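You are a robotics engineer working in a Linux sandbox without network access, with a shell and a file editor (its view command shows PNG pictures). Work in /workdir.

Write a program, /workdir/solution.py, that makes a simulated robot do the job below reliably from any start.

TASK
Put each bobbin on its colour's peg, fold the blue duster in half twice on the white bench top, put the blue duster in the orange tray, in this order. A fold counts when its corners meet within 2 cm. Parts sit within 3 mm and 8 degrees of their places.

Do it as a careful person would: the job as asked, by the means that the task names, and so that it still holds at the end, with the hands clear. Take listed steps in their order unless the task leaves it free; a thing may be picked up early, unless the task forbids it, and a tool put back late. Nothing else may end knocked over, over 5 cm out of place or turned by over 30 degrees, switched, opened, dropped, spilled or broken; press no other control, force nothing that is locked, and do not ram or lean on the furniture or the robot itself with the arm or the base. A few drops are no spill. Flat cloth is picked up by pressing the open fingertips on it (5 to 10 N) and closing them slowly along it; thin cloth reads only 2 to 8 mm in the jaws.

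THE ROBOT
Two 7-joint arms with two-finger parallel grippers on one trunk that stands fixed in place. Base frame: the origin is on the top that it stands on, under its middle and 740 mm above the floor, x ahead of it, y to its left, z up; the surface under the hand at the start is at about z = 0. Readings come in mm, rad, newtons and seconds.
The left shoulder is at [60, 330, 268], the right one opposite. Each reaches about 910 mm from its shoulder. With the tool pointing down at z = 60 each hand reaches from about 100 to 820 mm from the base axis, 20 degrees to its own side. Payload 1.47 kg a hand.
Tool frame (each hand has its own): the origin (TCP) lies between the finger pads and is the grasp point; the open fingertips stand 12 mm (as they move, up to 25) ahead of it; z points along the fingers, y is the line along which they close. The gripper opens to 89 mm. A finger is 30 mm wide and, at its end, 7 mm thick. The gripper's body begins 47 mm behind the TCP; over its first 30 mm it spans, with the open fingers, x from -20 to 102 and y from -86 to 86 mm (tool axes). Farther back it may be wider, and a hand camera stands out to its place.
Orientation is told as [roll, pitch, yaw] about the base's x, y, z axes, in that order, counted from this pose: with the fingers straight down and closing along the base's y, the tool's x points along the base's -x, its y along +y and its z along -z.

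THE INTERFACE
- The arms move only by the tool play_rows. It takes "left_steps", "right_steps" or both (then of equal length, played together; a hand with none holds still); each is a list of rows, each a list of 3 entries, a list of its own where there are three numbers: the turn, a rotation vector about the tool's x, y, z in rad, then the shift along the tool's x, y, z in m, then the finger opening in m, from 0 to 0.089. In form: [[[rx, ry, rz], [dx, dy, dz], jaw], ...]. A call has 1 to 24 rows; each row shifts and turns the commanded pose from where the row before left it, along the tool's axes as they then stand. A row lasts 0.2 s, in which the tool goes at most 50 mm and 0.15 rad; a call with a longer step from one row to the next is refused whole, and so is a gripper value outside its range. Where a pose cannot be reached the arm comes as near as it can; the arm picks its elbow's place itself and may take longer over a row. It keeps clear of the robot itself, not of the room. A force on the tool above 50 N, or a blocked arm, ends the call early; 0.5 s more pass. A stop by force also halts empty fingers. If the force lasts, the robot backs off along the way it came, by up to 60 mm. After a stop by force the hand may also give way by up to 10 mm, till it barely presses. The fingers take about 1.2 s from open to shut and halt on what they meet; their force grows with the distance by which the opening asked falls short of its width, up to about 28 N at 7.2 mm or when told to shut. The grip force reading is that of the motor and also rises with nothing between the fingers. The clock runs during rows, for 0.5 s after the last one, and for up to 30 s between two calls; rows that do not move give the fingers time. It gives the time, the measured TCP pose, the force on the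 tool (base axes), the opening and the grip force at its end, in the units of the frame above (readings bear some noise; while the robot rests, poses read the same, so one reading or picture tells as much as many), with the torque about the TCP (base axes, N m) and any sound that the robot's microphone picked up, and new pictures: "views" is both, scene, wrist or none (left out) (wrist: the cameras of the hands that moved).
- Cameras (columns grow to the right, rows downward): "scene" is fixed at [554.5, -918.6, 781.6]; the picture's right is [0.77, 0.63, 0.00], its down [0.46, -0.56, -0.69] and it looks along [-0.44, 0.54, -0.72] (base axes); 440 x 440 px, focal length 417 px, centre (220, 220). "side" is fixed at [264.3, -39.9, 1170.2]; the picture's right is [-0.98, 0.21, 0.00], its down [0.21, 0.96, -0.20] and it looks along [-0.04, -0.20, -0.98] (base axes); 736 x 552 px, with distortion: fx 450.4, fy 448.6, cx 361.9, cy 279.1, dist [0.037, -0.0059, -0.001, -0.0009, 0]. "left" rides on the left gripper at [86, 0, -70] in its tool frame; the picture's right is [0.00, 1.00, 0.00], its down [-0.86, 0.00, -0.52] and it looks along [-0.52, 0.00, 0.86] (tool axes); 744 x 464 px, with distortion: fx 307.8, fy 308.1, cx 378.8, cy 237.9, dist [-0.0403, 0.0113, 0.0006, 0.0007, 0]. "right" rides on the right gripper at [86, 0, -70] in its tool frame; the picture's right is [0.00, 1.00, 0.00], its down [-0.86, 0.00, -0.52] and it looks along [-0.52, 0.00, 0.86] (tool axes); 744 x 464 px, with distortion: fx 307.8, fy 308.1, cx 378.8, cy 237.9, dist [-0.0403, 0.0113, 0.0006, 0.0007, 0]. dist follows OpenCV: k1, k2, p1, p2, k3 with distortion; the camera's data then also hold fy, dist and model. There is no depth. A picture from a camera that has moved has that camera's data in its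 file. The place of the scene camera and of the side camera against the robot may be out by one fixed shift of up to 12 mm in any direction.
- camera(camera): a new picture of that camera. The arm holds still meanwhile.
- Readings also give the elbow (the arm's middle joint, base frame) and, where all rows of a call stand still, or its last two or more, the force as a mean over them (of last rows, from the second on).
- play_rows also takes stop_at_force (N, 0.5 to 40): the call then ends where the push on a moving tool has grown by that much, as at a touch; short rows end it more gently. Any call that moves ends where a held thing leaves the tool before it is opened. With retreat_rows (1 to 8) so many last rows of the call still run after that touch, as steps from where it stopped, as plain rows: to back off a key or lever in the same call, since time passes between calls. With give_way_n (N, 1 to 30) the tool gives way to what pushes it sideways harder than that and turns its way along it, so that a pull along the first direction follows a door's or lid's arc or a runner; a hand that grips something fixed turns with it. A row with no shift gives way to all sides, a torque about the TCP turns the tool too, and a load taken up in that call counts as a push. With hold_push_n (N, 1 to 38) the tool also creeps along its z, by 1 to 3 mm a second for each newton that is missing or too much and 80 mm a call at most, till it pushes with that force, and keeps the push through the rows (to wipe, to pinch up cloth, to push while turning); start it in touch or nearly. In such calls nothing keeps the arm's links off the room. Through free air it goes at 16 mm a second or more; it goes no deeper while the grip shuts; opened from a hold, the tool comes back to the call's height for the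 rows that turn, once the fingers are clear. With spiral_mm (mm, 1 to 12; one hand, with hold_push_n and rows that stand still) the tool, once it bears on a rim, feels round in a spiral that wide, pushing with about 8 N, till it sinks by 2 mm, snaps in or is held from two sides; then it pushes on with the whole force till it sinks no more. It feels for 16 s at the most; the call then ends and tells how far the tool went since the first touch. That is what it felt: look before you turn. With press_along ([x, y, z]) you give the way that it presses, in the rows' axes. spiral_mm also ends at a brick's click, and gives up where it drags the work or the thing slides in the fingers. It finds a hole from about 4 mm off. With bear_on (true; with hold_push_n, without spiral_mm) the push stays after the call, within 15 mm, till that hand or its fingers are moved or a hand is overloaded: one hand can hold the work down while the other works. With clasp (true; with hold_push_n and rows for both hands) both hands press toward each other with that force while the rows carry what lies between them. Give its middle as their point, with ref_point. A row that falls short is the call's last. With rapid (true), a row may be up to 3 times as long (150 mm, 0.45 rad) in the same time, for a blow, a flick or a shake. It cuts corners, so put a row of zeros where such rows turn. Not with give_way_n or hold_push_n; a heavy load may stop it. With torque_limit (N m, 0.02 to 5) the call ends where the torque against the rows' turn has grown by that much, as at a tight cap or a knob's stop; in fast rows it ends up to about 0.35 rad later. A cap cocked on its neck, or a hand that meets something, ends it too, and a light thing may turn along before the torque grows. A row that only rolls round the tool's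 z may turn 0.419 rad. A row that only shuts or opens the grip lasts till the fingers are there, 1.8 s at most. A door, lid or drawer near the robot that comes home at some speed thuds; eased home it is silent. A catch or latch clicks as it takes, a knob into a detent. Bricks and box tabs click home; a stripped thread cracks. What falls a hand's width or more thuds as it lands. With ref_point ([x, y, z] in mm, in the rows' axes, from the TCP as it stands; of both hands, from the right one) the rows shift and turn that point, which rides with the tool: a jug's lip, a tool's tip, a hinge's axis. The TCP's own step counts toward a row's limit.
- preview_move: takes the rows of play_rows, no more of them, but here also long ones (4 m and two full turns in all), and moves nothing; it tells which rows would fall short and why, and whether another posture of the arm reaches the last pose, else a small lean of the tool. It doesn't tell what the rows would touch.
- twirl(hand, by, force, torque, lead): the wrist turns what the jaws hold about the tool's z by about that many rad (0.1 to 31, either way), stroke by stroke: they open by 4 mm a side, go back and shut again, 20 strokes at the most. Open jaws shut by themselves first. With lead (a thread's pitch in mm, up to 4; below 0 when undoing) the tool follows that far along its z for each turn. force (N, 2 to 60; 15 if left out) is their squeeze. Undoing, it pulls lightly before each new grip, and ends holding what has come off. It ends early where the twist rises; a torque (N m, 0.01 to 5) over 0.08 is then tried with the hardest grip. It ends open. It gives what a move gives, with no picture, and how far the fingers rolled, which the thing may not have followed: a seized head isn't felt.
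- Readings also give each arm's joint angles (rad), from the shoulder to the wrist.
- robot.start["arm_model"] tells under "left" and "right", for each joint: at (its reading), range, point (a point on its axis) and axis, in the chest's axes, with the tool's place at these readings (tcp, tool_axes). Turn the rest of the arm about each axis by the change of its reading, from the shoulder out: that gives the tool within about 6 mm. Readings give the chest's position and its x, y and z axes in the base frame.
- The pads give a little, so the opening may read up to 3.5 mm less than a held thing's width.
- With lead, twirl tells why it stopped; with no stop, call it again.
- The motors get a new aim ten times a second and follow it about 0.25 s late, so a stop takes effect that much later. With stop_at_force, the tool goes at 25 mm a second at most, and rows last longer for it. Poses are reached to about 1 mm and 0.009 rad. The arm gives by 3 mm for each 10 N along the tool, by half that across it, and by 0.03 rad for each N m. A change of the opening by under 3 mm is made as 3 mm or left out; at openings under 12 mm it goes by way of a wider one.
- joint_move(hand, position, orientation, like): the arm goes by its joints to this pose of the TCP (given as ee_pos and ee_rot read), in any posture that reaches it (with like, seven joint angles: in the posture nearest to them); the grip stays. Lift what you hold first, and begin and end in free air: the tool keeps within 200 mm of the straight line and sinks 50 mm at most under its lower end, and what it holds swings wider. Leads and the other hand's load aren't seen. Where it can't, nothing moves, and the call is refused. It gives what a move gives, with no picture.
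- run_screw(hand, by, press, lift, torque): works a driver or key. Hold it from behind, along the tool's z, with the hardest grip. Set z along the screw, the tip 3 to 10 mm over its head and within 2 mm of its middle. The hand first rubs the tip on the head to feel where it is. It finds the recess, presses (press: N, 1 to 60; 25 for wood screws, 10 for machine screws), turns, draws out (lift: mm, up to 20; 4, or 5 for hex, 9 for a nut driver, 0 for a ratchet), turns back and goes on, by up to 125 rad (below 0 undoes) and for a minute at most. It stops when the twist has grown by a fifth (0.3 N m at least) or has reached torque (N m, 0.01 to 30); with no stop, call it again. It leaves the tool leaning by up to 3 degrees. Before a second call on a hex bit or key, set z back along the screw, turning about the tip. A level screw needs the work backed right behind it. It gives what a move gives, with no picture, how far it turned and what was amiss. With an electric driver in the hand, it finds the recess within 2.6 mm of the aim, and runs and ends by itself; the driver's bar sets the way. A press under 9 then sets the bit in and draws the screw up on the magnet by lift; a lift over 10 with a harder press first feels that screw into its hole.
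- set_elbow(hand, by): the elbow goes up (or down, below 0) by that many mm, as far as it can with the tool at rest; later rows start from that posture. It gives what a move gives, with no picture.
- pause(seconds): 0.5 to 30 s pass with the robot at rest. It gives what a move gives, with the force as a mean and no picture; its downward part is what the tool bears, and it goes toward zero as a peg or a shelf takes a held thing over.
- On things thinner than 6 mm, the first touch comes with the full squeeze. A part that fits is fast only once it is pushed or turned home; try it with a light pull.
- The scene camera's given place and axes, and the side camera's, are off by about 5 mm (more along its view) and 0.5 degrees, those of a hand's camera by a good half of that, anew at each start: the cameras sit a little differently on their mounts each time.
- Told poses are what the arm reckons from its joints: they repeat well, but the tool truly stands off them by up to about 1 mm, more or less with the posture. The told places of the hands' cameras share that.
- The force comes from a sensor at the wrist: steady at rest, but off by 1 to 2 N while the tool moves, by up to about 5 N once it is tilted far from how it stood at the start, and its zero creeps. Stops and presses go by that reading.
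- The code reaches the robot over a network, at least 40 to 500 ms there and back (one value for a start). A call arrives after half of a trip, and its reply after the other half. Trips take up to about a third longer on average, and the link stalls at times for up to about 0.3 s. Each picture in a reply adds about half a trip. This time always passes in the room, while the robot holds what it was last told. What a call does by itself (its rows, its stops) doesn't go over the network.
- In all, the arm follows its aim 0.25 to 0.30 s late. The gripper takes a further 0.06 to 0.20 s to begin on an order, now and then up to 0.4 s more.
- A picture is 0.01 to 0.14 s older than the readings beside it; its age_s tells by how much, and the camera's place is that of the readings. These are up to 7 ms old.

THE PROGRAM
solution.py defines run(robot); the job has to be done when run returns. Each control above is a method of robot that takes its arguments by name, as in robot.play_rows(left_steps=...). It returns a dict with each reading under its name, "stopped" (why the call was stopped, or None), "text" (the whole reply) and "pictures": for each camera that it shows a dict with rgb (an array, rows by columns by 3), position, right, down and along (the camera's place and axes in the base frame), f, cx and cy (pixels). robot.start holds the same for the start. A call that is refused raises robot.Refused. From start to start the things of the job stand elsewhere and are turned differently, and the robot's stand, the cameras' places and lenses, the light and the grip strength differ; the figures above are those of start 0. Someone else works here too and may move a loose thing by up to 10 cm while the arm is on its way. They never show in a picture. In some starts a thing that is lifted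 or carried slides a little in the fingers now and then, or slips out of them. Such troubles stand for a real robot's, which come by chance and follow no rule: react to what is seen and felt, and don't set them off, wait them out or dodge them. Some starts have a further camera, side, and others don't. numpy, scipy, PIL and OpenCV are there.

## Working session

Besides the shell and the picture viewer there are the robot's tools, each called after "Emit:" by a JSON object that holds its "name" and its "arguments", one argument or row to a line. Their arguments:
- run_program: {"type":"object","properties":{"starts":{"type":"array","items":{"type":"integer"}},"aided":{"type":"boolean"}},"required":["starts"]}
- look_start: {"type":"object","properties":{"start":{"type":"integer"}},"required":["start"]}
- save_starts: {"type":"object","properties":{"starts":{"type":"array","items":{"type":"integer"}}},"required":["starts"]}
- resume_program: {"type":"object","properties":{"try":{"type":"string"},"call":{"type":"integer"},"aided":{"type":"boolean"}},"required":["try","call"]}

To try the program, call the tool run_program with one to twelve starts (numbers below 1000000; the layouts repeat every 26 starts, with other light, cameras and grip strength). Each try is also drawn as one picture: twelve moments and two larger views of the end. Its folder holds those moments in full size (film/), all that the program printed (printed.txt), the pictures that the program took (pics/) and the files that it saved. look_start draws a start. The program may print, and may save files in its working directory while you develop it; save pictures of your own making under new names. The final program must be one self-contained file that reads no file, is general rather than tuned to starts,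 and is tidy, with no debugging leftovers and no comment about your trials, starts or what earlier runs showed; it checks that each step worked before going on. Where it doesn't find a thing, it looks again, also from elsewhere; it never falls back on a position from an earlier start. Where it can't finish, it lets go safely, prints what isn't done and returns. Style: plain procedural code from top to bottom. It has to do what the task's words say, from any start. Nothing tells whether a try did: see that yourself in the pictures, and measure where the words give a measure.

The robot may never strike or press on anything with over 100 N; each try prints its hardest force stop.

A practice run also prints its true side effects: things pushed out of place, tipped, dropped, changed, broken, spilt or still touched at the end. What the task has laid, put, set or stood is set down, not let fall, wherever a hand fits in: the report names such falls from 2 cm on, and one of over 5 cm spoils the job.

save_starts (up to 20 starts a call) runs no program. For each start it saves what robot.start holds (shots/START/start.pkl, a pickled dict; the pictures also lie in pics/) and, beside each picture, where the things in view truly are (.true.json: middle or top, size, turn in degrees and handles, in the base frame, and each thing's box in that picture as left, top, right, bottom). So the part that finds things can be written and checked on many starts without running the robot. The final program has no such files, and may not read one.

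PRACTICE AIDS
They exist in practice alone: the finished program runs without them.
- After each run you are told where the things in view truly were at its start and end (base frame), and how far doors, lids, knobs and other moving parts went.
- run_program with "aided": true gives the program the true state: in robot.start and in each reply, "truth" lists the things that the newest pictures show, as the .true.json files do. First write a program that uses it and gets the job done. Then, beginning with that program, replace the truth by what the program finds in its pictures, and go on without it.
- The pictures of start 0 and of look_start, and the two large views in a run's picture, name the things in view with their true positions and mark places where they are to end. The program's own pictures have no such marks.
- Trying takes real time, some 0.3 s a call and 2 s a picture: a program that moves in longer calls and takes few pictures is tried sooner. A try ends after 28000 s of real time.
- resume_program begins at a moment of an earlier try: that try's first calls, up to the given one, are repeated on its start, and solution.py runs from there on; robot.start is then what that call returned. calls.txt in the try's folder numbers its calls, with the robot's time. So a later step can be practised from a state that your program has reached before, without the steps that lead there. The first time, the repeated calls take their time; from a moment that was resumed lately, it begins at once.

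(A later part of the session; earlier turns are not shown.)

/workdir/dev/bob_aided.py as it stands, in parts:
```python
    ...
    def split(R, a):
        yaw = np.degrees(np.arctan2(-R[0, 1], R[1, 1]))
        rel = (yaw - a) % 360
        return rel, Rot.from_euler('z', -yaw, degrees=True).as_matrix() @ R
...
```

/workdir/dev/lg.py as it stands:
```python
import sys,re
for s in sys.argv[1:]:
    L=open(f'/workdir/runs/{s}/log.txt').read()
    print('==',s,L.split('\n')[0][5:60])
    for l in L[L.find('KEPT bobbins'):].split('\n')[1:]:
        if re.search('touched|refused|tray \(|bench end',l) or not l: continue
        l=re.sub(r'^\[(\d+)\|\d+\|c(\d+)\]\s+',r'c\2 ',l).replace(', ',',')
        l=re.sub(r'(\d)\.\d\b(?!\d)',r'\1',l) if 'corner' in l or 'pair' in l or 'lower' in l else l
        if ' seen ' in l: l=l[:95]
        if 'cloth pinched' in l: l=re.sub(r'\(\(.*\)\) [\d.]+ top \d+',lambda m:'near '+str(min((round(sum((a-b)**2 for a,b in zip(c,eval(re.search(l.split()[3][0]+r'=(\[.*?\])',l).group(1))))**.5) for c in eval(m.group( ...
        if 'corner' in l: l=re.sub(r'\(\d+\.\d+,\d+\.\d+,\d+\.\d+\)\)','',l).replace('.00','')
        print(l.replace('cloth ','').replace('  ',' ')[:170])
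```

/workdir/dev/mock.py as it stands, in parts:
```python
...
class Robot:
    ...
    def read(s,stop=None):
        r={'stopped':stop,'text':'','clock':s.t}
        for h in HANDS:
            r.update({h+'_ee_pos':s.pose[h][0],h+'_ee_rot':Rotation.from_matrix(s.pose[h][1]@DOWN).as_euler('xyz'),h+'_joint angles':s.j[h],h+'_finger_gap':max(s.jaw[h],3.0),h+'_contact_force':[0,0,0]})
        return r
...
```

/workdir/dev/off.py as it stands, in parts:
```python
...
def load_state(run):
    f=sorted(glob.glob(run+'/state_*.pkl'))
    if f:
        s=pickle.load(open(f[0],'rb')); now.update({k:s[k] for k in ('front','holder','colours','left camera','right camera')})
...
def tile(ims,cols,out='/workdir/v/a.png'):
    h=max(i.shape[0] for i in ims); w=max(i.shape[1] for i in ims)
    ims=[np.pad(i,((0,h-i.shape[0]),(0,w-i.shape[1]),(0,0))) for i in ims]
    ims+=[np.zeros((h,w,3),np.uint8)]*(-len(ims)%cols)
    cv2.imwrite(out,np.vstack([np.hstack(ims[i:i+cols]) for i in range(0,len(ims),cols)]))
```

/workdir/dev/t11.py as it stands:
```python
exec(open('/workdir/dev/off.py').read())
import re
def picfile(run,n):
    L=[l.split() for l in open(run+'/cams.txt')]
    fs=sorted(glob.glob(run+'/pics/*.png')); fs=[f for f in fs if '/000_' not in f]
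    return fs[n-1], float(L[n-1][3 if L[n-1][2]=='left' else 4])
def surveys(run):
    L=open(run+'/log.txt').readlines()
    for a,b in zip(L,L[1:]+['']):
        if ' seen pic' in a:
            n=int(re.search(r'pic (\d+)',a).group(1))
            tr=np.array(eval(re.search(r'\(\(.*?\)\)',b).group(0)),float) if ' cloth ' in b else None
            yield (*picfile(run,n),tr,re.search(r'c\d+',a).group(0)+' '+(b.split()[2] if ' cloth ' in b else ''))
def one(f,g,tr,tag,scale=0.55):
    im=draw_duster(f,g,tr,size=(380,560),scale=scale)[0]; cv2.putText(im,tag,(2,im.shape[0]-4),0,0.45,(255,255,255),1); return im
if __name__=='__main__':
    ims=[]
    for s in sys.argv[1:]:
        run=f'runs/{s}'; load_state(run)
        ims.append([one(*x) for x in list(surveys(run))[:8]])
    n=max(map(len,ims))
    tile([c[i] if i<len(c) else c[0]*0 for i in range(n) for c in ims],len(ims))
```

Emit:
{"name": "run_program", "arguments": {
  "starts": [21,36,41,12,2,6,9,13,14,17,19,25],
  "aided": true
}}

```text
start 21: the program ran to its end; ended at 464 s after 272 calls; force stops 0; side effects: none; picture: runs/013_start21/film.png
truly, at the start (base frame, mm): bobbin holder middle [20.0, -535.0, 24.0], turned 27.0 degrees; red wire bobbin middle [313.0, -827.0, 23.0], turned 10.0 degrees; white wire bobbin middle [327.0, -435.0, 23.0], turned 161.0 degrees; green wire bobbin middle [365.0, -717.0, 23.0], turned -110.0 degrees; blue wire bobbin middle [286.0, -640.0, 23.0], turned 171.0 degrees; black wire bobbin middle [253.0, -487.0, 23.0], turned 32.0 degrees; yellow wire bobbin middle [388.0, -553.0, 23.0], turned 41.0 degrees; blue duster middle [228.0, -220.0, 22.0], its own corners [[225.0, -241.0, 1.0], [121.0, -198.0, 7.0], [276.0, -209.0, 15.0], [313.0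, -351.0, 6.0]], 20% lying open; white bench top top [110.0, -260.0, 0.0], turned 90.0 degrees; cloth tray top [260.0, 125.0, 4.0], turned 90.0 degrees; orange tray middle [260.0, 125.0, 14.0], turned 90.0 degrees
truly, at the end (base frame, mm): bobbin holder middle [20.0, -535.0, 24.0], turned 27.0 degrees; red wire bobbin middle [-26.0, -597.0, 33.0], turned -30.0 degrees; white wire bobbin middle [35.0, -565.0, 33.0], turned 87.0 degrees; green wire bobbin middle [96.0, -535.0, 33.0], turned -138.0 degrees; blue wire bobbin middle [-57.0, -536.0, 33.0], turned 99.0 degrees; black wire bobbin middle [4.0, -505.0, 33.0], turned -37.0 degrees; yellow wire bobbin middle [64.0, -473.0, 33.0], turned -12.0 degrees; blue duster middle [246.0, -215.0, 4.0], its own corners [[332.0, -13.0, 28.0], [270.0, -70.0, 17.0], [246.0, -428.0, 31.0], [442.0, -355.0, 1.0]], 60% lying open; white bench top top [110.0, -260.0, 0.0], turned 90.0 degrees; cloth tray top [260.0, 125.0, 4.0], turned 90.0 degrees
Not done: enough heaps

start 36: the program ran to its end; ended at 851 s after 521 calls; force stops 0; side effects: none; picture: runs/013_start36/film.png
truly, at the start (base frame, mm): bobbin holder middle [99.0, -523.0, 24.0], turned 143.0 degrees; red wire bobbin middle [211.0, -331.0, 23.0], turned -127.0 degrees; white wire bobbin middle [402.0, -315.0, 23.0], turned -165.0 degrees; green wire bobbin middle [321.0, -304.0, 23.0], turned 60.0 degrees; blue wire bobbin middle [301.0, -411.0, 23.0], turned -99.0 degrees; black wire bobbin middle [431.0, -456.0, 23.0], turned -1.0 degrees; yellow wire bobbin middle [343.0, -569.0, 23.0], turned -167.0 degrees; blue duster middle [339.0, -68.0, 20.0], its own corners [[311.0, -86.0, 1.0], [261.0, 19.0, 3.0], [400.0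, -87.0, 1.0], [354.0, -229.0, 1.0]], 23% lying open; white bench top top [160.0, -110.0, 0.0], turned 90.0 degrees; cloth tray top [310.0, 275.0, 4.0], turned 90.0 degrees
truly, at the end (base frame, mm): bobbin holder middle [99.0, -523.0, 24.0], turned 143.0 degrees; red wire bobbin middle [173.0, -537.0, 33.0], turned 172.0 degrees; white wire bobbin middle [119.0, -496.0, 33.0], turned 121.0 degrees; green wire bobbin middle [65.0, -455.0, 33.0], turned -51.0 degrees; blue wire bobbin middle [132.0, -592.0, 33.0], turned -153.0 degrees; black wire bobbin middle [78.0, -550.0, 33.0], turned -68.0 degrees; yellow wire bobbin middle [24.0, -509.0, 33.0], turned 136.0 degrees; blue duster middle [339.0, -65.0, 5.0], its own corners [[408.0, -244.0, 10.0], [395.0, 129.0, 1.0], [383.0, 127.0, 1.0], [421.0, -254.0, 8.0]], 45% lying open; white bench top top [160.0, -110.0, 0.0], turned 90.0 degrees; cloth tray top [310.0, 296.0, 4.0], turned 94.0 degrees; orange tray middle [310.0, 296.0, 14.0], turned 94.0 degrees
Not done: the duster is not folded and in the tray

start 41: the program ran to its end; ended at 319 s after 285 calls; force stops 0; side effects: none; picture: runs/013_start41/film.png
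truly, at the start (base frame, mm): bobbin holder middle [37.0, -172.0, 24.0], turned 177.0 degrees; red wire bobbin middle [450.0, -150.0, 23.0], turned 56.0 degrees; white wire bobbin middle [348.0, -174.0, 23.0], turned -65.0 degrees; green wire bobbin middle [463.0, -498.0, 23.0], turned -85.0 degrees; blue wire bobbin middle [262.0, -433.0, 23.0], turned -79.0 degrees; black wire bobbin middle [283.0, -312.0, 23.0], turned -74.0 degrees; yellow wire bobbin middle [371.0, -435.0, 23.0], turned 89.0 degrees; blue duster middle [350.0, 18.0, 22.0], its own corners [[341.0, -5.0, 1.0], [232.0, 32.0, 8.0], [376.0, 26.0, 20.0], [421.0, -102.0, 1.0]], 21% lying open; white bench top top [160.0, -10.0, 0.0], turned 90.0 degrees; cloth tray top [310.0, 375.0, 4.0], turned 90.0 degrees
truly, at the end (base frame, mm): bobbin holder middle [37.0, -172.0, 24.0], turned 177.0 degrees; red wire bobbin middle [106.0, -141.0, 33.0], turned 109.0 degrees; white wire bobbin middle [38.0, -138.0, 33.0], turned -42.0 degrees; green wire bobbin middle [-30.0, -134.0, 33.0], turned 88.0 degrees; blue wire bobbin middle [210.0, -308.0, 21.0], turned -152.0 degrees; black wire bobbin middle [35.0, -205.0, 33.0], turned 24.0 degrees; yellow wire bobbin middle [-33.0, -202.0, 33.0], turned -126.0 degrees; blue duster middle [350.0, 18.0, 22.0], its own corners [[341.0, -5.0, 1.0], [232.0, 32.0, 8.0], [376.0, 26.0, 20.0], [421.0, -102.0, 1.0]], 21% lying open; white bench top top [160.0, -10.0, 0.0], turned 90.0 degrees; cloth tray top [310.0, 375.0, 4.0], turned 90.0 degrees; orange tray middle [310.0, 375.0, 14.0], turned 90.0 degrees
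Not done: these bobbins are not on their pegs: blue

start 12: the program ran to its end; ended at 471 s after 292 calls; force stops 0; side effects: none; picture: runs/013_start12/film.png
truly, at the start (base frame, mm): bobbin holder middle [18.0, -554.0, 24.0], turned 76.0 degrees; red wire bobbin middle [165.0, -562.0, 23.0], turned 95.0 degrees; white wire bobbin middle [358.0, -445.0, 23.0], turned -105.0 degrees; green wire bobbin middle [354.0, -632.0, 23.0], turned 133.0 degrees; blue wire bobbin middle [166.0, -732.0, 23.0], turned 10.0 degrees; black wire bobbin middle [249.0, -407.0, 23.0], turned 155.0 degrees; yellow wire bobbin middle [367.0, -723.0, 23.0], turned -65.0 degrees; blue duster middle [321.0, -204.0, 22.0], its own corners [[309.0, -240.0, 1.0], [205.0, -161.0, 2.0], [388.0, -187.0, 1.0], [437.0, -312.0, 2.0]], 22% lying open; white bench top top [110.0, -260.0, 0.0], turned 90.0 degrees; cloth tray top [260.0, 125.0, 4.0], turned 90.0 degrees; orange tray middle [260.0, 125.0, 14.0], turned 90.0 degrees
truly, at the end (base frame, mm): bobbin holder middle [13.0, -549.0, 24.0], turned 74.0 degrees; red wire bobbin middle [27.0, -624.0, 33.0], turned 67.0 degrees; white wire bobbin middle [45.0, -558.0, 33.0], turned -175.0 degrees; green wire bobbin middle [64.0, -493.0, 33.0], turned 90.0 degrees; blue wire bobbin middle [-38.0, -605.0, 33.0], turned -25.0 degrees; black wire bobbin middle [-20.0, -540.0, 33.0], turned 66.0 degrees; yellow wire bobbin middle [-2.0, -475.0, 33.0], turned -132.0 degrees; blue duster middle [244.0, -246.0, 3.0], its own corners [[254.0, -425.0, 16.0], [270.0, -60.0, 6.0], [364.0, -37.0, 4.0], [410.0, -425.0, 14.0]], 62% lying open; white bench top top [110.0, -260.0, 0.0], turned 90.0 degrees; cloth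 tray top [260.0, 125.0, 4.0], turned 90.0 degrees
Not done: enough heaps

start 2: the program ran to its end; ended at 480 s after 302 calls; force stops 0; side effects: none; picture: runs/013_start2/film.png
truly, at the start (base frame, mm): bobbin holder middle [42.0, -574.0, 24.0], turned 119.0 degrees; red wire bobbin middle [241.0, -597.0, 23.0], turned -92.0 degrees; white wire bobbin middle [372.0, -545.0, 23.0], turned 60.0 degrees; green wire bobbin middle [269.0, -446.0, 23.0], turned -163.0 degrees; blue wire bobbin middle [381.0, -632.0, 23.0], turned 16.0 degrees; black wire bobbin middle [321.0, -782.0, 23.0], turned 26.0 degrees; yellow wire bobbin middle [404.0, -472.0, 23.0], turned -164.0 degrees; blue duster middle [264.0, -238.0, 22.0], its own corners [[248.0, -260.0, 1.0], [156.0, -190.0, 1.0], [355.0, -242.0, 6.0], [337.0, -379.0, 1.0]], 21% lying open; white bench top top [110.0, -260.0, 0.0], turned 90.0 degrees; cloth tray top [260.0, 125.0, 4.0], turned 90.0 degrees; orange tray middle [260.0, 125.0, 14.0], turned 90.0 degrees
truly, at the end (base frame, mm): bobbin holder middle [42.0, -574.0, 24.0], turned 119.0 degrees; red wire bobbin middle [105.0, -617.0, 33.0], turned -117.0 degrees; white wire bobbin middle [71.0, -557.0, 33.0], turned 37.0 degrees; green wire bobbin middle [38.0, -498.0, 33.0], turned 128.0 degrees; blue wire bobbin middle [45.0, -650.0, 33.0], turned -34.0 degrees; black wire bobbin middle [13.0, -591.0, 33.0], turned -15.0 degrees; yellow wire bobbin middle [-21.0, -532.0, 33.0], turned 106.0 degrees; blue duster middle [243.0, -323.0, 5.0], its own corners [[257.0, -61.0, 16.0], [389.0, -333.0, 1.0], [250.0, -572.0, 1.0], [357.0, -321.0, 5.0]], 38% lying open; white bench top top [110.0, -260.0, 0.0], turned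 90.0 degrees; cloth tray top [260.0, 125.0, 4.0], turned 90.0 degrees
Not done: enough heaps

start 6: the program ran to its end; ended at 834 s after 473 calls; force stops 0; side effects: none; picture: runs/013_start6/film.png
truly, at the start (base frame, mm): bobbin holder middle [65.0, -575.0, 24.0], turned -81.0 degrees; red wire bobbin middle [318.0, -352.0, 23.0], turned 164.0 degrees; white wire bobbin middle [199.0, -453.0, 23.0], turned 115.0 degrees; green wire bobbin middle [412.0, -632.0, 23.0], turned 101.0 degrees; blue wire bobbin middle [197.0, -535.0, 23.0], turned -91.0 degrees; black wire bobbin middle [240.0, -322.0, 23.0], turned -150.0 degrees; yellow wire bobbin middle [413.0, -450.0, 23.0], turned 79.0 degrees; blue duster middle [370.0, -168.0, 22.0], its own corners [[358.0, -209.0, 1.0], [272.0, -123.0, 1.0], [432.0, -167.0, 1.0], [373.0, -247.0, 14.0]], 21% lying open; white bench top top [160.0, -210.0, 0.0], turned 90.0 degrees; cloth tray top [310.0, 175.0, 4.0], turned 90.0 degrees; orange tray middle [310.0, 175.0, 14.0], turned 90.0 degrees
truly, at the end (base frame, mm): bobbin holder middle [65.0, -575.0, 24.0], turned -80.0 degrees; red wire bobbin middle [20.0, -514.0, 33.0], turned 66.0 degrees; white wire bobbin middle [32.0, -581.0, 33.0], turned 56.0 degrees; green wire bobbin middle [43.0, -647.0, 33.0], turned 54.0 degrees; blue wire bobbin middle [87.0, -502.0, 33.0], turned -115.0 degrees; black wire bobbin middle [99.0, -570.0, 33.0], turned 113.0 degrees; yellow wire bobbin middle [110.0, -637.0, 33.0], turned 20.0 degrees; blue duster middle [268.0, -195.0, 7.0], its own corners [[304.0, -391.0, 4.0], [195.0, -375.0, 1.0], [221.0, -6.0, 13.0], [337.0, -9.0, 12.0]], 32% lying open; white bench top top [160.0, -210.0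, 0.0], turned 90.0 degrees; cloth tray top [310.0, 175.0, 4.0], turned 90.0 degrees
Not done: enough heaps

start 9: the program ran to its end; ended at 779 s after 355 calls; force stops 0; side effects: none; picture: runs/013_start9/film.png
truly, at the start (base frame, mm): bobbin holder middle [64.0, -642.0, 24.0], turned 82.0 degrees; red wire bobbin middle [318.0, -804.0, 23.0], turned 108.0 degrees; white wire bobbin middle [279.0, -614.0, 23.0], turned 81.0 degrees; green wire bobbin middle [196.0, -484.0, 23.0], turned -12.0 degrees; blue wire bobbin middle [445.0, -698.0, 23.0], turned -126.0 degrees; black wire bobbin middle [209.0, -621.0, 23.0], turned 84.0 degrees; yellow wire bobbin middle [353.0, -479.0, 23.0], turned 96.0 degrees; blue duster middle [237.0, -256.0, 19.0], its own corners [[209.0, -275.0, 1.0], [154.0, -181.0, 1.0], [303.0, -281.0, 1.0], [219.0, -400.0, 1.0]], 25% lying open; cloth tray top [260.0, 125.0, 4.0], turned 90.0 degrees; orange tray middle [260.0, 125.0, 14.0], turned 90.0 degrees
truly, at the end (base frame, mm): bobbin holder middle [65.0, -641.0, 24.0], turned 82.0 degrees; red wire bobbin middle [88.0, -713.0, 33.0], turned 82.0 degrees; white wire bobbin middle [98.0, -646.0, 33.0], turned 50.0 degrees; green wire bobbin middle [108.0, -579.0, 33.0], turned -43.0 degrees; blue wire bobbin middle [21.0, -703.0, 33.0], turned -178.0 degrees; black wire bobbin middle [31.0, -636.0, 33.0], turned 59.0 degrees; yellow wire bobbin middle [41.0, -568.0, 33.0], turned 27.0 degrees; blue duster middle [255.0, -241.0, 6.0], its own corners [[241.0, -437.0, 38.0], [221.0, -87.0, 20.0], [352.0, -30.0, 1.0], [375.0, -399.0, 1.0]], 48% lying open; white bench top top [110.0, -260.0, 0.0], turned 90.0 degrees; cloth tray top [260.0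, 125.0, 4.0], turned 90.0 degrees
Not done: enough heaps

start 13: the program ran to its end; ended at 547 s after 322 calls; force stops 0; side effects: none; picture: runs/013_start13/film.png
truly, at the start (base frame, mm): bobbin holder middle [93.0, -564.0, 24.0], turned 70.0 degrees; red wire bobbin middle [482.0, -590.0, 23.0], turned -25.0 degrees; white wire bobbin middle [253.0, -508.0, 23.0], turned 116.0 degrees; green wire bobbin middle [369.0, -569.0, 23.0], turned 22.0 degrees; blue wire bobbin middle [482.0, -434.0, 23.0], turned 170.0 degrees; black wire bobbin middle [262.0, -649.0, 23.0], turned -6.0 degrees; yellow wire bobbin middle [226.0, -396.0, 23.0], turned 150.0 degrees; blue duster middle [277.0, -180.0, 22.0], its own corners [[239.0, -203.0, 1.0], [188.0, -95.0, 4.0], [335.0, -181.0, 1.0], [278.0, -333.0, 1.0]], 23% lying open; white bench top top [160.0, -210.0, 0.0], turned 90.0 degrees; cloth tray top [310.0, 175.0, 4.0], turned 90.0 degrees; orange tray middle [310.0, 175.0, 14.0], turned 90.0 degrees
truly, at the end (base frame, mm): bobbin holder middle [93.0, -562.0, 24.0], turned 71.0 degrees; red wire bobbin middle [103.0, -637.0, 33.0], turned -75.0 degrees; white wire bobbin middle [125.0, -574.0, 33.0], turned 85.0 degrees; green wire bobbin middle [148.0, -510.0, 33.0], turned -5.0 degrees; blue wire bobbin middle [38.0, -616.0, 33.0], turned 88.0 degrees; black wire bobbin middle [61.0, -551.0, 33.0], turned -26.0 degrees; yellow wire bobbin middle [84.0, -487.0, 33.0], turned 106.0 degrees; blue duster middle [270.0, -148.0, 7.0], its own corners [[359.0, 6.0, 24.0], [263.0, -40.0, 20.0], [268.0, -340.0, 29.0], [428.0, -252.0, 1.0]], 53% lying open; white bench top top [160.0, -210.0, 0.0], turned 90.0 degrees; cloth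 tray top [310.0, 175.0, 4.0], turned 90.0 degrees
Not done: enough heaps

start 14: the program ran to its end; ended at 367 s after 233 calls; force stops 0; side effects: none; picture: runs/013_start14/film.png
truly, at the start (base frame, mm): bobbin holder middle [185.0, -574.0, 24.0], turned -92.0 degrees; red wire bobbin middle [357.0, -519.0, 23.0], turned 92.0 degrees; white wire bobbin middle [304.0, -596.0, 23.0], turned -72.0 degrees; green wire bobbin middle [285.0, -743.0, 23.0], turned -40.0 degrees; blue wire bobbin middle [378.0, -658.0, 23.0], turned -31.0 degrees; black wire bobbin middle [454.0, -329.0, 23.0], turned 165.0 degrees; yellow wire bobbin middle [348.0, -381.0, 23.0], turned 54.0 degrees; blue duster middle [322.0, -200.0, 23.0], its own corners [[298.0, -220.0, 1.0], [249.0, -110.0, 2.0], [377.0, -234.0, 10.0], [281.0, -305.0, 12.0]], 20% lying open; white bench top top [160.0, -210.0, 0.0], turned 90.0 degrees; cloth tray top [310.0, 175.0, 4.0], turned 90.0 degrees; orange tray middle [310.0, 175.0, 14.0], turned 90.0 degrees
truly, at the end (base frame, mm): bobbin holder middle [184.0, -575.0, 24.0], turned -92.0 degrees; red wire bobbin middle [153.0, -506.0, 33.0], turned 61.0 degrees; white wire bobbin middle [150.0, -573.0, 33.0], turned -94.0 degrees; green wire bobbin middle [148.0, -642.0, 33.0], turned -53.0 degrees; blue wire bobbin middle [220.0, -508.0, 33.0], turned -47.0 degrees; black wire bobbin middle [218.0, -576.0, 33.0], turned 111.0 degrees; yellow wire bobbin middle [216.0, -645.0, 33.0], turned 0.0 degrees; blue duster middle [324.0, -220.0, 6.0], its own corners [[275.0, -36.0, 20.0], [512.0, -65.0, 1.0], [389.0, -408.0, 1.0], [273.0, -345.0, 2.0]], 63% lying open; white bench top top [160.0, -210.0, 0.0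], turned 90.0 degrees; cloth tray top [310.0, 175.0, 4.0], turned 90.0 degrees
Not done: enough heaps

start 17: the program ran to its end; ended at 551 s after 312 calls; force stops 0; side effects: none; picture: runs/013_start17/film.png
truly, at the start (base frame, mm): bobbin holder middle [167.0, -542.0, 24.0], turned 75.0 degrees; red wire bobbin middle [317.0, -590.0, 23.0], turned 86.0 degrees; white wire bobbin middle [398.0, -742.0, 23.0], turned 107.0 degrees; green wire bobbin middle [357.0, -512.0, 23.0], turned 164.0 degrees; blue wire bobbin middle [434.0, -622.0, 23.0], turned -110.0 degrees; black wire bobbin middle [437.0, -508.0, 23.0], turned -92.0 degrees; yellow wire bobbin middle [447.0, -398.0, 23.0], turned 25.0 degrees; blue duster middle [325.0, -198.0, 20.0], its own corners [[295.0, -214.0, 1.0], [251.0, -109.0, 1.0], [366.0, -202.0, 1.0], [287.0, -307.0, 5.0]], 25% lying open; white bench top top [160.0, -210.0, 0.0], turned 90.0 degrees; cloth tray top [310.0, 175.0, 4.0], turned 90.0 degrees; orange tray middle [310.0, 175.0, 14.0], turned 90.0 degrees
truly, at the end (base frame, mm): bobbin holder middle [167.0, -542.0, 24.0], turned 75.0 degrees; red wire bobbin middle [182.0, -617.0, 33.0], turned 69.0 degrees; white wire bobbin middle [200.0, -551.0, 33.0], turned 97.0 degrees; green wire bobbin middle [218.0, -485.0, 33.0], turned 150.0 degrees; blue wire bobbin middle [117.0, -599.0, 33.0], turned -150.0 degrees; black wire bobbin middle [135.0, -534.0, 33.0], turned -136.0 degrees; yellow wire bobbin middle [153.0, -467.0, 33.0], turned -22.0 degrees; blue duster middle [253.0, -226.0, 10.0], its own corners [[359.0, -82.0, 1.0], [269.0, -13.0, 1.0], [258.0, -389.0, 4.0], [229.0, -356.0, 7.0]], 33% lying open; white bench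 top top [160.0, -210.0, 0.0], turned 90.0 degrees; cloth tray top [310.0, 175.0, 4.0], turned 90.0 degrees
Not done: enough heaps

start 19: the program ran to its end; ended at 526 s after 334 calls; force stops 0; side effects: none; picture: runs/013_start19/film.png
truly, at the start (base frame, mm): bobbin holder middle [26.0, -576.0, 24.0], turned -73.0 degrees; red wire bobbin middle [394.0, -406.0, 23.0], turned 59.0 degrees; white wire bobbin middle [300.0, -686.0, 23.0], turned 59.0 degrees; green wire bobbin middle [321.0, -600.0, 23.0], turned 2.0 degrees; blue wire bobbin middle [388.0, -493.0, 23.0], turned 117.0 degrees; black wire bobbin middle [234.0, -392.0, 23.0], turned -56.0 degrees; yellow wire bobbin middle [402.0, -772.0, 23.0], turned -28.0 degrees; blue duster middle [325.0, -230.0, 20.0], its own corners [[290.0, -249.0, 1.0], [232.0, -165.0, 8.0], [375.0, -222.0, 1.0], [335.0, -378.0, 1.0]], 24% lying open; white bench top top [110.0, -260.0, 0.0], turned 90.0 degrees; cloth tray top [260.0, 125.0, 4.0], turned 90.0 degrees; orange tray middle [260.0, 125.0, 14.0], turned 90.0 degrees
truly, at the end (base frame, mm): bobbin holder middle [27.0, -575.0, 24.0], turned -73.0 degrees; red wire bobbin middle [-26.0, -520.0, 33.0], turned -26.0 degrees; white wire bobbin middle [-6.0, -585.0, 33.0], turned 31.0 degrees; green wire bobbin middle [13.0, -650.0, 33.0], turned -49.0 degrees; blue wire bobbin middle [39.0, -501.0, 33.0], turned 47.0 degrees; black wire bobbin middle [59.0, -566.0, 33.0], turned -126.0 degrees; yellow wire bobbin middle [78.0, -631.0, 33.0], turned -62.0 degrees; blue duster middle [226.0, -262.0, 7.0], its own corners [[229.0, -75.0, 1.0], [296.0, -111.0, 1.0], [189.0, -437.0, 4.0], [192.0, -447.0, 1.0]], 33% lying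 open; white bench top top [110.0, -260.0, 0.0], turned 90.0 degrees; cloth tray top [260.0, 125.0, 4.0], turned 90.0 degrees
Not done: enough heaps

start 25: the program ran to its end; ended at 602 s after 353 calls; force stops 0; side effects: none; picture: runs/013_start25/film.png
truly, at the start (base frame, mm): bobbin holder middle [150.0, -571.0, 24.0], turned -28.0 degrees; red wire bobbin middle [337.0, -559.0, 23.0], turned 73.0 degrees; white wire bobbin middle [310.0, -372.0, 23.0], turned -168.0 degrees; green wire bobbin middle [340.0, -444.0, 23.0], turned -124.0 degrees; blue wire bobbin middle [343.0, -710.0, 23.0], turned -96.0 degrees; black wire bobbin middle [410.0, -491.0, 23.0], turned -163.0 degrees; yellow wire bobbin middle [445.0, -577.0, 23.0], turned -99.0 degrees; blue duster middle [291.0, -176.0, 19.0], its own corners [[282.0, -215.0, 1.0], [165.0, -181.0, 3.0], [344.0, -150.0, 5.0], [411.0, -288.0, 1.0]], 26% lying open; white bench top top [160.0, -210.0, 0.0], turned 90.0 degrees; cloth tray top [310.0, 175.0, 4.0], turned 90.0 degrees; orange tray middle [310.0, 175.0, 14.0], turned 90.0 degrees
truly, at the end (base frame, mm): bobbin holder middle [150.0, -571.0, 24.0], turned -28.0 degrees; red wire bobbin middle [74.0, -569.0, 33.0], turned 26.0 degrees; white wire bobbin middle [134.0, -602.0, 33.0], turned 127.0 degrees; green wire bobbin middle [194.0, -634.0, 33.0], turned -168.0 degrees; blue wire bobbin middle [106.0, -510.0, 33.0], turned -118.0 degrees; black wire bobbin middle [166.0, -542.0, 33.0], turned 157.0 degrees; yellow wire bobbin middle [226.0, -574.0, 33.0], turned -122.0 degrees; blue duster middle [315.0, -203.0, 7.0], its own corners [[286.0, -399.0, 11.0], [292.0, -50.0, 12.0], [405.0, 8.0, 7.0],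 [456.0, -364.0, 15.0]], 52% lying open; white bench top top [160.0, -210.0, 0.0], turned 90.0 degrees; cloth tray top [310.0, 175.0, 4.0], turned 90.0 degrees
Not done: enough heaps
```

```bash
cd /workdir && python3 dev/ch.py 013 && grep -h -E "lower|over |released|outline|edge |ridge" runs/013_start36/log.txt | grep -v "lowered\|truth over" | cut -c1-190 | head -40
```

```text
12:
   c209 open 0.22
   c221 open 0.22 | R10.3 n8,124 z[5,344,344,498] | L1.7 n49,140 s479F z[-49,5,238,241] | R1.9 n1,120 s322T z[-51,-2,323,350]
   c292 open 0.62 PAIR
13:
   c148 open 0.23 | R3.4 n31,147 z[32,204,310,395] | L2.7 n19,123 s352T z[-20,9,28,207] | R2.7 n9,51 s253T z[-17,-7,340,354]
   c209 open 0.66 PAIR | R1.9 n7,139 z[-6,328,343,508] | L2.3 n30,220 s480F z[-28,-6,226,253] | R2.7 n9,86 s299T z[-26,-8,330,349]
   c280 open 0.63 PAIR | L3.4 n11,155 | R1.5 n3,138 s291T z[-13,-4,289,362]
   c322 open 0.53 PAIR
14:
   c145 open 0.20
   c157 open 0.20 | R3.4 n74,132 z[28,256,268,400] | L1.9 n29,93 s365T z[18,18,196,207] | R0.0 n32,67 | R2.3 n15,61 s286T z[6,9,329,359]
   c233 open 0.63 PAIR
17:
   c168 open 0.25 | R3.6 n35,116 z[5,259,317,452] | L10.9 n11,124 s477F z[5,7,76,177] | R2.7 n61,212 s348F z[1,27,148,317]
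   c241 open 0.34 | R3.2 n15,201 z[-3,269,328,470] | L3.6 n41,165 s421T z[-2,6,181,237] | R3.2 n23,158 s311T z[3,14,170,249]
   c312 open 0.33 PAIR PAIR
19:
   c210 open 0.24 | R3.2 n29,131 z[-2,292,366,494] | L3.2 n40,79 s420T z[1,6,129,266] | R3.2 n31,148 s346F z[6,26,52,245]
   c271 open 0.26 | R3.5 n30,37 z[7,11,308,360] | L9.6 n66,131 s324T z[6,20,93,132]
   c334 open 0.33
2:
   c136 open 0.21 | R11.2 n35,110 z[-26,328,337,489] | L2.8 n8,212 s480F z[-21,-9,233,249] | R2.5 n4,56 s333T z[-9,-4,345,353]
   c208 open 0.63 PAIR | L1.9 n2,127 | R2.8 n8,150 s347F z[-2,7,349,350]
   c250 open 0.59 | R9.3 n30,201 z[-1,302,331,491] | L3.1 n14,139 s479F z[-19,-12,231,231]
   c302 open 0.38
21:
   c139 open 0.20 | R4.0 n6,121 z[-7,320,337,480] | L3.3 n5,154 s478F z[-6,-3,234,243] | R2.0 n2,61 s347F z[-2,-2,342,377]
   c200 open 0.64 PAIR | R3.3 n26,162 z[-6,258,344,455] | L2.6 n23,135 s415T z[-21,-7,144,272] | R2.0 n14,203 s347F z[-21,-12,265,370]
   c272 open 0.60 PAIR
25:
   c134 open 0.26 | R4.0 n8,116 z[-8,234,350,444] | L2.7 n8,186 s447T z[-8,-7,169,249] | R2.1 n5,77 s346F z[-7,-5,328,370]
   c197 open 0.65 PAIR PAIR | R3.1 n14,156 z[-14,198,321,485] | L2.7 n8,306 s479F z[-14,-8,221,233] | R2.3 n21,89 s318T z[-8,-2,304,335]
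   c269 open 0.51 PAIR | L2.1 n13,92 | R2.7 n15,75 s347F z[-14,-12,334,338]
   c311 open 0.53 PAIR | L3.6 n27,115 | R2.3 n3,117 s348F z[-4,0,323,341]
   c353 open 0.52 PAIR
36:
   c187 open 0.23 | R9.1 n23,114 z[-7,258,349,448] | L3.0 n21,38 s395T z[-18,27,176,230] | R1.9 n5,115 s347F z[-4,29,163,189]
   c249 open 0.30 | R12.2 n29,154 z[15,213,357,433] | L2.3 n3,60 s433T z[-20,-2,170,229] | R2.3 n1,181 s346F z[-1,-1,337,337]
   c319 open 0.62 PAIR | L2.3 n5,127 | R3.0 n45,107 s348F z[-35,0,312,343]
   c359 open 0.50 PAIR | L2.7 n10,155 | R1.9 n2,89 s348F z[0,0,345,352]
   c397 open 0.60 PAIR | L2.3 n5,159 | R1.9 n34,141 s347F z[-33,1,344,347]
   c437 open 0.58 PAIR | L2.7 n22,168 | R1.9 n2,120 s348F z[0,0,318,344]
   c481 open 0.48 | L4.6 n216,233
   c503 open 0.47 | L4.2 n214,230
41:
6:
   c165 open 0.21 | R4.0 n31,122 z[9,222,251,383] | L2.9 n0,160 s418T z[-1,4,204,219] | R2.0 n3,146 s346F z[-1,0,349,350]
   c237 open 0.64 PAIR | L2.0 n5,136 | R2.4 n7,138 s346F z[-6,6,352,372]
   c283 open 0.48 | L4.4 n197,198
   c306 open 0.45 | L3.3 n184,199 | R7.3 n133,151
   c347 open 0.24
   c363 open 0.24 | L5.9 n197,198 | R1.5 n87,93
   c410 open 0.22 | R3.3 n78,161 z[85,180,380,414] | L4.0 n37,47 s348T z[90,92,165,185]
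   c473 open 0.32
9:
   c180 open 0.25 | R2.9 n30,152 z[60,242,323,417] | L2.9 n4,164 s396T z[-5,52,197,213] | R2.6 n4,186 s265T z[-3,-2,342,345]
   c241 open 0.67 | R4.8 n16,244 z[9,223,289,392] | L1.9 n6,100 s404T z[-1,9,93,250] | R2.9 n1,141 s346F z[-1,-1,324,339]
   c313 open 0.62 PAIR | L2.9 n9,116 | R1.9 n5,114 s319T z[-9,-6,328,337]
   c355 open 0.48 PAIR PAIR
[553|2329|c347] lower left ([450.8  57.8], 0.08, (120.00, 37.50), (121.14, 15.57, 1.63))
[553|2332|c348] lower right ([ 411.6 -297.6], 0.01, (36.00, 27.00), (122.91, 28.55, 3.28))
[555|2345|c350] lower right ([ 410.9 -297.9], 0.00, (25.50, 27.00), (154.19, 24.27, 0.00))
[624|2658|c387] lower left ([472.7  99.2], 0.96, (120.00, 85.50), (93.40, 1.70, 2.70))
[624|2661|c388] lower right ([ 458.3 -301.6], 0.85, (72.00, 120.00), (85.16, 5.61, 2.40))
[692|2897|c425] lower left ([445.2  82.7], 0.01, (112.50, 49.50), (130.64, 20.32, 1.03))
[692|2900|c426] lower right ([ 440.1 -318.8], 0.55, (99.00, 120.00), (102.12, 6.06, 3.68))
[693|2909|c428] lower left ([444.1  82.7], 0.02, (69.00, 57.00), (129.88, 19.94, 1.10))
[759|3167|c465] lower left ([403.  133.9], 0.83, (105.00, 120.00), (91.44, 0.72, 3.58))
[759|3170|c466] lower right ([ 450.6 -259.1], 0.77, (51.00, 120.00), (97.30, 6.75, 1.47))
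[763|3191|c469]    cloth over ((431, -238, 14), (406, 102, 12), (404, 127, 1), (458, -259, 1)) 0.47 top 37 l=[385, 111, 13]/3.0 r=[429, -240, 15]/2.3
[771|3219|c473]    cloth released ((430, -253, 7), (418, 126, 1), (405, 128, 1), (455, -256, 7)) 0.48 top 25
[781|3233|c481] outline 1 ((408.00, 129.00), (453.00, -257.00), (295.00, -283.00), (230.00, 110.00)) [389.  159.6 398.5 178.8] 1.11
[790|3247|c486] edge left [278.4 -84.3] 187.63 True
[804|3304|c494] edge right [414.4 -66.1] None False
[820|3342|c503] outline 1 ((401.00, 129.00), (438.00, -259.00), (279.00, -270.00), (222.00, 102.00)) [390.3 158.6 376.3 181.5] 1.11
[829|3352|c508] edge left [266.5 -82.2] 186.42 True
[842|3397|c516] edge right [403.5 -66.7] None False
```

```bash
cd /workdir && grep -H "\] pair" runs/013_start*/log.txt | sed 's/runs.013_start//; s/.log.txt//' | cut -c1-130; cat > dev/t19.py <<'E'
exec(open('/workdir/dev/t11.py').read().split("if __name__")[0])
ims=[]
for a in sys.argv[2:]:
    s,c=a.split(':'); run=f'runs/{sys.argv[1]}_start{s}'; load_state(run)
    for x in surveys(run):
        if x[3].startswith('c'+c+' '): ims.append(one(*x,scale=0.68))
tile(ims,4)
E
python3 -W ignore dev/t19.py 013 12:292 13:209 13:280 13:322 14:233 21:200 21:272 25:197 25:269 25:311 25:353 2:250 9:241 9:355 36:359 36:437
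```

```text
12:[470|1295|c292] pair 5.07 (([361.2 -38. ], 0.86), ([ 408.7 -429.5], 0.92)) (None, 228.79)
13:[341|1307|c209] pair 5.01 (([500.7 -34.2], 1.00), ([ 435.6 -420.7], 0.73)) (None, 217.01)
13:[469|1970|c280] pair 4.04 (([396.2 -47.3], 0.00), ([ 444.5 -404.8], 0.97)) (188.42, 220.05)
13:[547|2402|c322] pair 2.03 (([ 447.7 -219.3], 0.01), ([ 217.5 -360.7], 0.51)) (None, None)
14:[366|1461|c233] pair 4.45 (([513.8 -65.1], 0.92), ([ 415.2 -433.7], 0.41)) (None, 217.06)
17:[551|2241|c312] pair 3.41 (([360.1 -81.4], 0.97), ([ 158.2 -386.5], 0.68)) (123.62, None)
17:[551|2241|c312] pair 3.16 (([281.4 -18.2], 0.53), ([ 158.2 -386.5], 0.68)) (154.50, None)
2:[314|1059|c208] pair 5.21 (([385.4 -42.5], 0.94), ([ 422.9 -434.9], 0.99)) (142.15, 228.81)
21:[321|1178|c200] pair 4.44 (([373.9 -29.7], 0.84), ([ 425.3 -411.5], 0.37)) (None, 217.28)
21:[464|1934|c272] pair 4.86 (([314.2   4.4], 0.69), ([ 441.9 -353. ], 0.91)) (None, 243.56)
25:[303|1159|c197] pair 4.09 (([433.   31.1], 0.93), ([ 481.7 -341.3], 0.01)) (None, 259.91)
25:[303|1159|c197] pair 4.08 (([433.   31.1], 0.93), ([ 467.7 -361.7], 0.01)) (None, 211.31)
25:[446|1842|c269] pair 4.14 (([404.9 -32.7], 0.82), ([ 393.3 -419.7], 0.05)) (134.81, 236.71)
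25:[521|2274|c311] pair 3.76 (([402.1  -9. ], 0.05), ([ 432.7 -396.9], 0.52)) (150.53, 231.36)
25:[602|2686|c353] pair 4.05 (([404.6   9.6], 0.80), ([ 458.8 -364.1], 0.01)) (None, 253.08)
36:[498|1992|c319] pair 4.11 (([431.   99.8], 0.87), ([ 432.  -287.6], 0.02)) (137.60, 225.06)
36:[569|2414|c359] pair 3.31 (([450.4  50. ], 0.08), ([ 401.3 -320. ], 0.00)) (119.90, 211.93)
36:[639|2700|c397] pair 5.00 (([471.1  91.9], 0.93), ([ 457.3 -302. ], 0.79)) (133.61, 218.44)
36:[708|2960|c437] pair 3.58 (([443.1  76.1], 0.01), ([ 440.7 -317.8], 0.38)) (150.84, 225.66)
6:[390|1355|c237] pair 5.25 (([458.  -12.5], 1.00), ([ 452.4 -395.9], 0.98)) (135.02, 219.10)
9:[682|2644|c313] pair 4.54 (([375.5 -80.4], 0.62), ([ 383.9 -456.3], 0.67)) (133.33, 225.94)
9:[778|3009|c355] pair 4.07 (([352.  -30.7], 0.88), ([ 370.9 -417.8], 0.00)) (None, 219.64)
9:[778|3009|c355] pair 2.84 (([195.  -47.4], 0.20), ([ 177.5 -444.9], 0.48)) (46.35, None)
```

View /workdir/v/a.png

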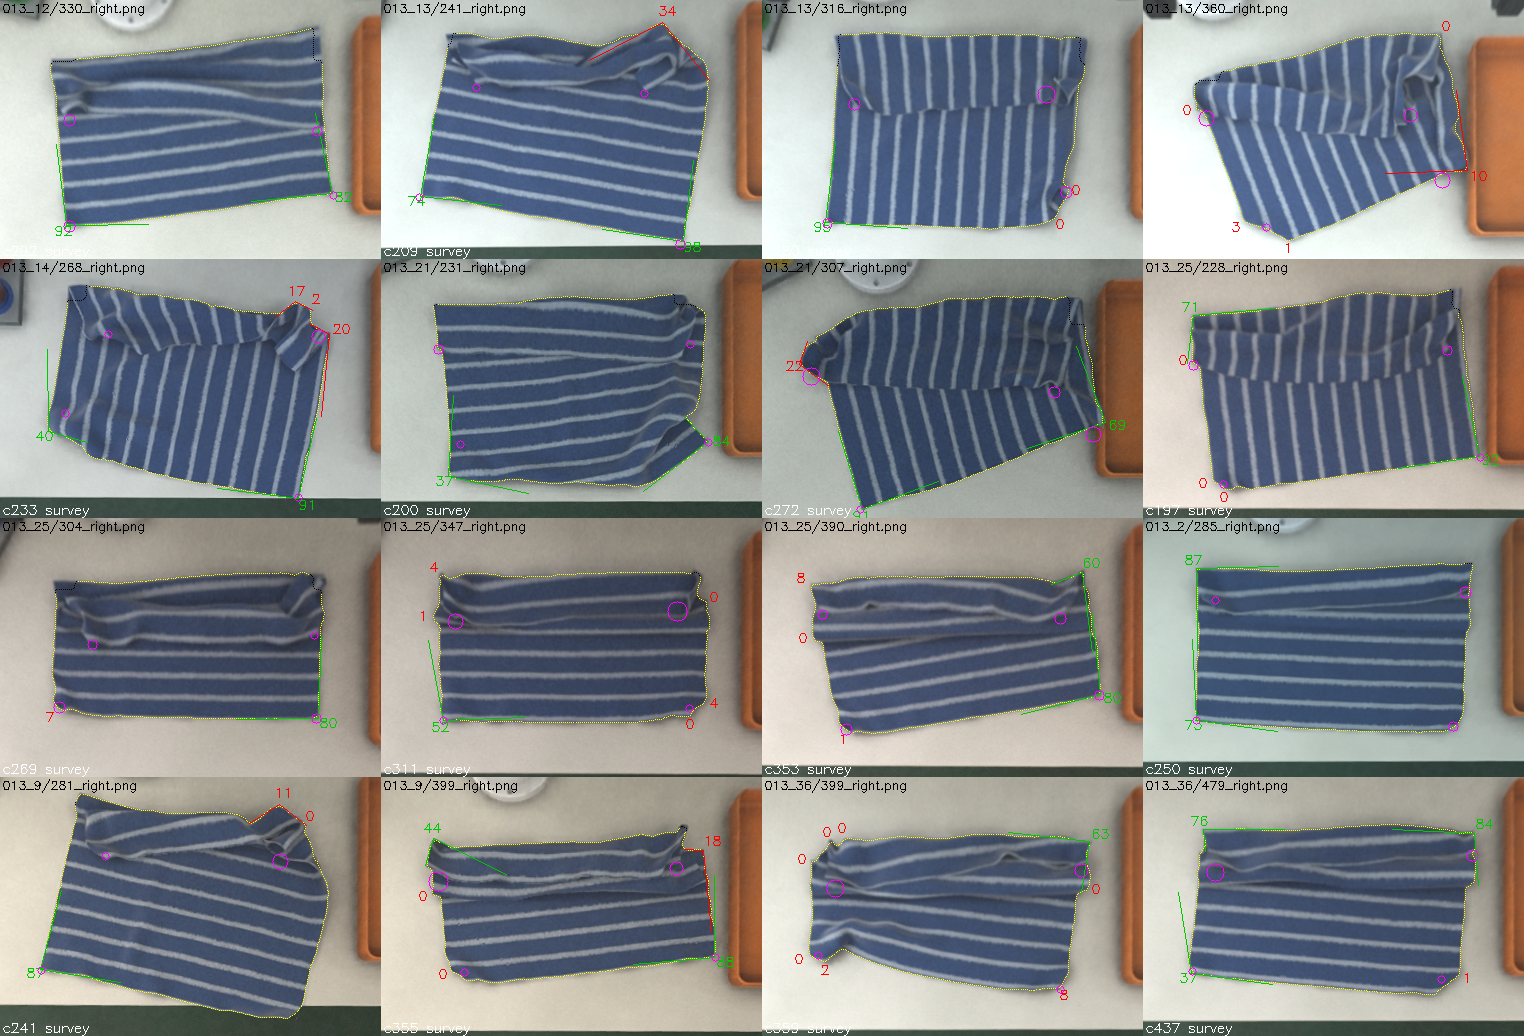

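```bash
cd /workdir && for s in 2 6 9 13 25 36; do head -1 runs/013_start$s/log.txt | cut -c1-70; done; python3 -W ignore dev/lg.py 013_start6 | sed -n '18,52p' | cut -c1-165; for s in 2 25 9; do grep -h -E "\] lower |half laid" runs/013_start$s/log.txt | cut -c1-150; done
```

```text
TUNE {'jaw': 44.0, 'low': 12.0, 'unroll': 0.8, 'jaw2': 44.0, 'rounds':
TUNE {'jaw': 60.0, 'low': 6.0, 'unroll': 0.8, 'jaw2': 60.0, 'rounds': 
TUNE {'jaw': 60.0, 'low': 12.0, 'unroll': 0.8, 'jaw2': 60.0, 'rounds':
TUNE {'jaw': 60.0, 'low': 6.0, 'unroll': 0.8, 'jaw2': 44.0, 'rounds': 
TUNE {'jaw': 44.0, 'low': 12.0, 'unroll': 0.8, 'jaw2': 60.0, 'rounds':
TUNE {'jaw': 44.0, 'low': 12.0, 'unroll': 0.8, 'jaw2': 44.0, 'rounds':
c216 stretched 172.80 False (-0.10,-3.10,0.70) (0.30,3.10,-0.10)
c217 taut ((365,-16,28),(378,-396,29),(402,-377,378),(404,-29,379)) 0.11 top 394 l=[404,-29,378]/2.9 r=[404,-375,378]/2.0
c237 seen pic 59 area 0.69 (((458,-12),1.00),((452,-396),0.98),((380,-399),0.00))
c237 survey ((460,-10,1),(452,-396,1),(293,-390,3),(289,-17,3)) 0.64 top 32 l=[380,446,375]/59.6
c237 KEPT folds0_1 389.50
c237 pair 5.25 (([458. -12],1.00),([ 452 -395],0.98)) (135.02,219.10)
c241 corner left [458. -12] 1 ([462 -9],0.99,(106.50,120),
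c248 pinched left near 5 l=[447,-25,18]/2.0
c252 corner right [ 452 -395] 0.98 ([ 466 -384],0.99,(120,114),
c259 pinched right near 7 l=[447,-53,18]/2.0 r=[453,-368,18]/2.4
c261 stretched 172.94 False (0.00,-3.10,0.80) (0.10,3.10,0.00)
c262 taut ((423,-28,372),(401,-377,384),(380,-414,26),(396,-34,6)) 0.11 top 398 l=[402,-29,379]/2.4 r=[403,-375,378]/2.4
c265 lower right ([ 477 -423],0.82,(43.50,120.00),(94.56,3.71,3.34))
c266 lower left None
c268 lower left ([492 -32],0.76,(120.00,48.00),(97.17,3.92,3.40))
c269 half laid ((403,-26,95),(382,-377,108),(476,-424,1),(460,-47,9)) 0.48 top 121 l=[384,-28,101]/2.4 r=[384,-375,101]/2.4
c271 over ((478,-54,4),(448,-396,13),(476,-425,1),(458,-41,1)) 0.47 top 29 l=[462,-59,5]/2.0 r=[450,-394,6]/2.4
c275 released ((484,-46,16),(454,-398,2),(477,-425,1),(456,-41,1)) 0.48 top 25
c283 seen pic 71 area 0.51 (((289,-414),0.92),((480,-426),0.82),((330,-16),0.82),((487,-36),0.7
c283 survey ((484,-46,16),(454,-398,2),(477,-425,1),(456,-41,1)) 0.48 top 25
c283 outline 1 ((485.00,-38.00),(477.00,-425.00),(291.00,-413.00),(330.00,-20.00)) [386.3 186.5 394.8 156.7] 1.08
c283 KEPT folds1_2 475.90
c288 edge left [ 326.4 -217.7] 174.89 True
c288 drift [1.2 1.5 8.1]
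c295 pinched left near 198 l=[325,-217,5]/4.4
c296 edge right [ 465.4 -230.1] None False
c306 seen pic 74 area 0.48 (((262,-377),1.00),((476,-36),0.91),((448,-423),0.76),((317,-25),0.7
c306 survey ((476,-46,16),(427,-391,2),(446,-421,1),(446,-43,2)) 0.45 top 25 l=[380,446,375]/60.5
c306 outline 1 ((475.00,-39.00),(447.00,-419.00),(263.00,-375.00),(318.00,-28.00)) [381.3 188.6 351.5 157.6] 1.09
c306 KEPT folds1_3 517.10
c311 edge left [ 306.6 -204.4] 170.82 True
c311 drift [1.3 1.7 8.9]
c318 pinched left near 185 l=[306,-204,6]/3.3
c322 edge right [ 445.3 -226.8] 170.82 True
c329 pinched right near 133 l=[307,-204,8]/3.3 r=[446,-227,7]/7.3
[368|1289|c237] lower left None
[368|1291|c238] lower right ([ 402.6 -458.3], 0.70, (66.00, 120.00), (101.81, 5.91, 2.30))
[370|1301|c240] lower left None
[370|1303|c241]    cloth half laid ((401, -459, 1), (410, -80, 11), (333, -81, 102), (336, -434, 94)) 0.50 top 111 l=[333, -80, 100]/1.9 r=[332, -429,
[502|2168|c298] lower right ([ 434.  -398.2], 0.78, (120.00, 120.00), (93.98, 7.04, 2.95))
[502|2172|c299] lower left ([426.9 -36.2], 0.01, (43.50, 37.50), (125.14, 27.43, 3.94))
[504|2187|c301] lower left ([425.1 -36.3], 0.00, (40.50, 112.50), (132.67, 23.66, 3.99))
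[504|2190|c302]    cloth half laid ((432, -397, 1), (415, -35, 1), (388, -38, 111), (388, -374, 114)) 0.43 top 116 l=[381, -31, 100]/2.1 r=[381, -378,
[582|2619|c340] lower right ([ 445.7 -370.7], 0.04, (43.50, 120.00), (122.99, 16.50, 3.97))
[582|2622|c341] lower left ([408.7  18.1], 0.90, (120.00, 120.00), (96.03, 3.28, 2.14))
[584|2632|c343] lower right ([ 443.8 -370.2], 0.01, (72.00, 96.00), (127.92, 18.96, 4.76))
[584|2635|c344]    cloth half laid ((382, -378, 99), (401, -48, 105), (411, 14, 7), (448, -361, 15)) 0.44 top 120 l=[380, -32, 100]/3.6 r=[381, -380, 
[752|2917|c342] lower left ([352.  -25.3], 0.86, (85.50, 120.00), (95.91, 3.18, 3.08))
[752|2922|c343] lower right ([ 371.4 -416.6], 0.00, (34.50, 120.00), (143.13, 26.57, 1.94))
[756|2936|c345] lower right ([ 371.4 -416.3], 0.00, (33.00, 87.00), (145.46, 27.73, 1.14))
[756|2940|c346]    cloth half laid ((332, -413, 106), (335, -95, 109), (352, -30, 1), (374, -399, 1)) 0.45 top 118 l=[333, -93, 100]/2.9 r=[333, -412,
```

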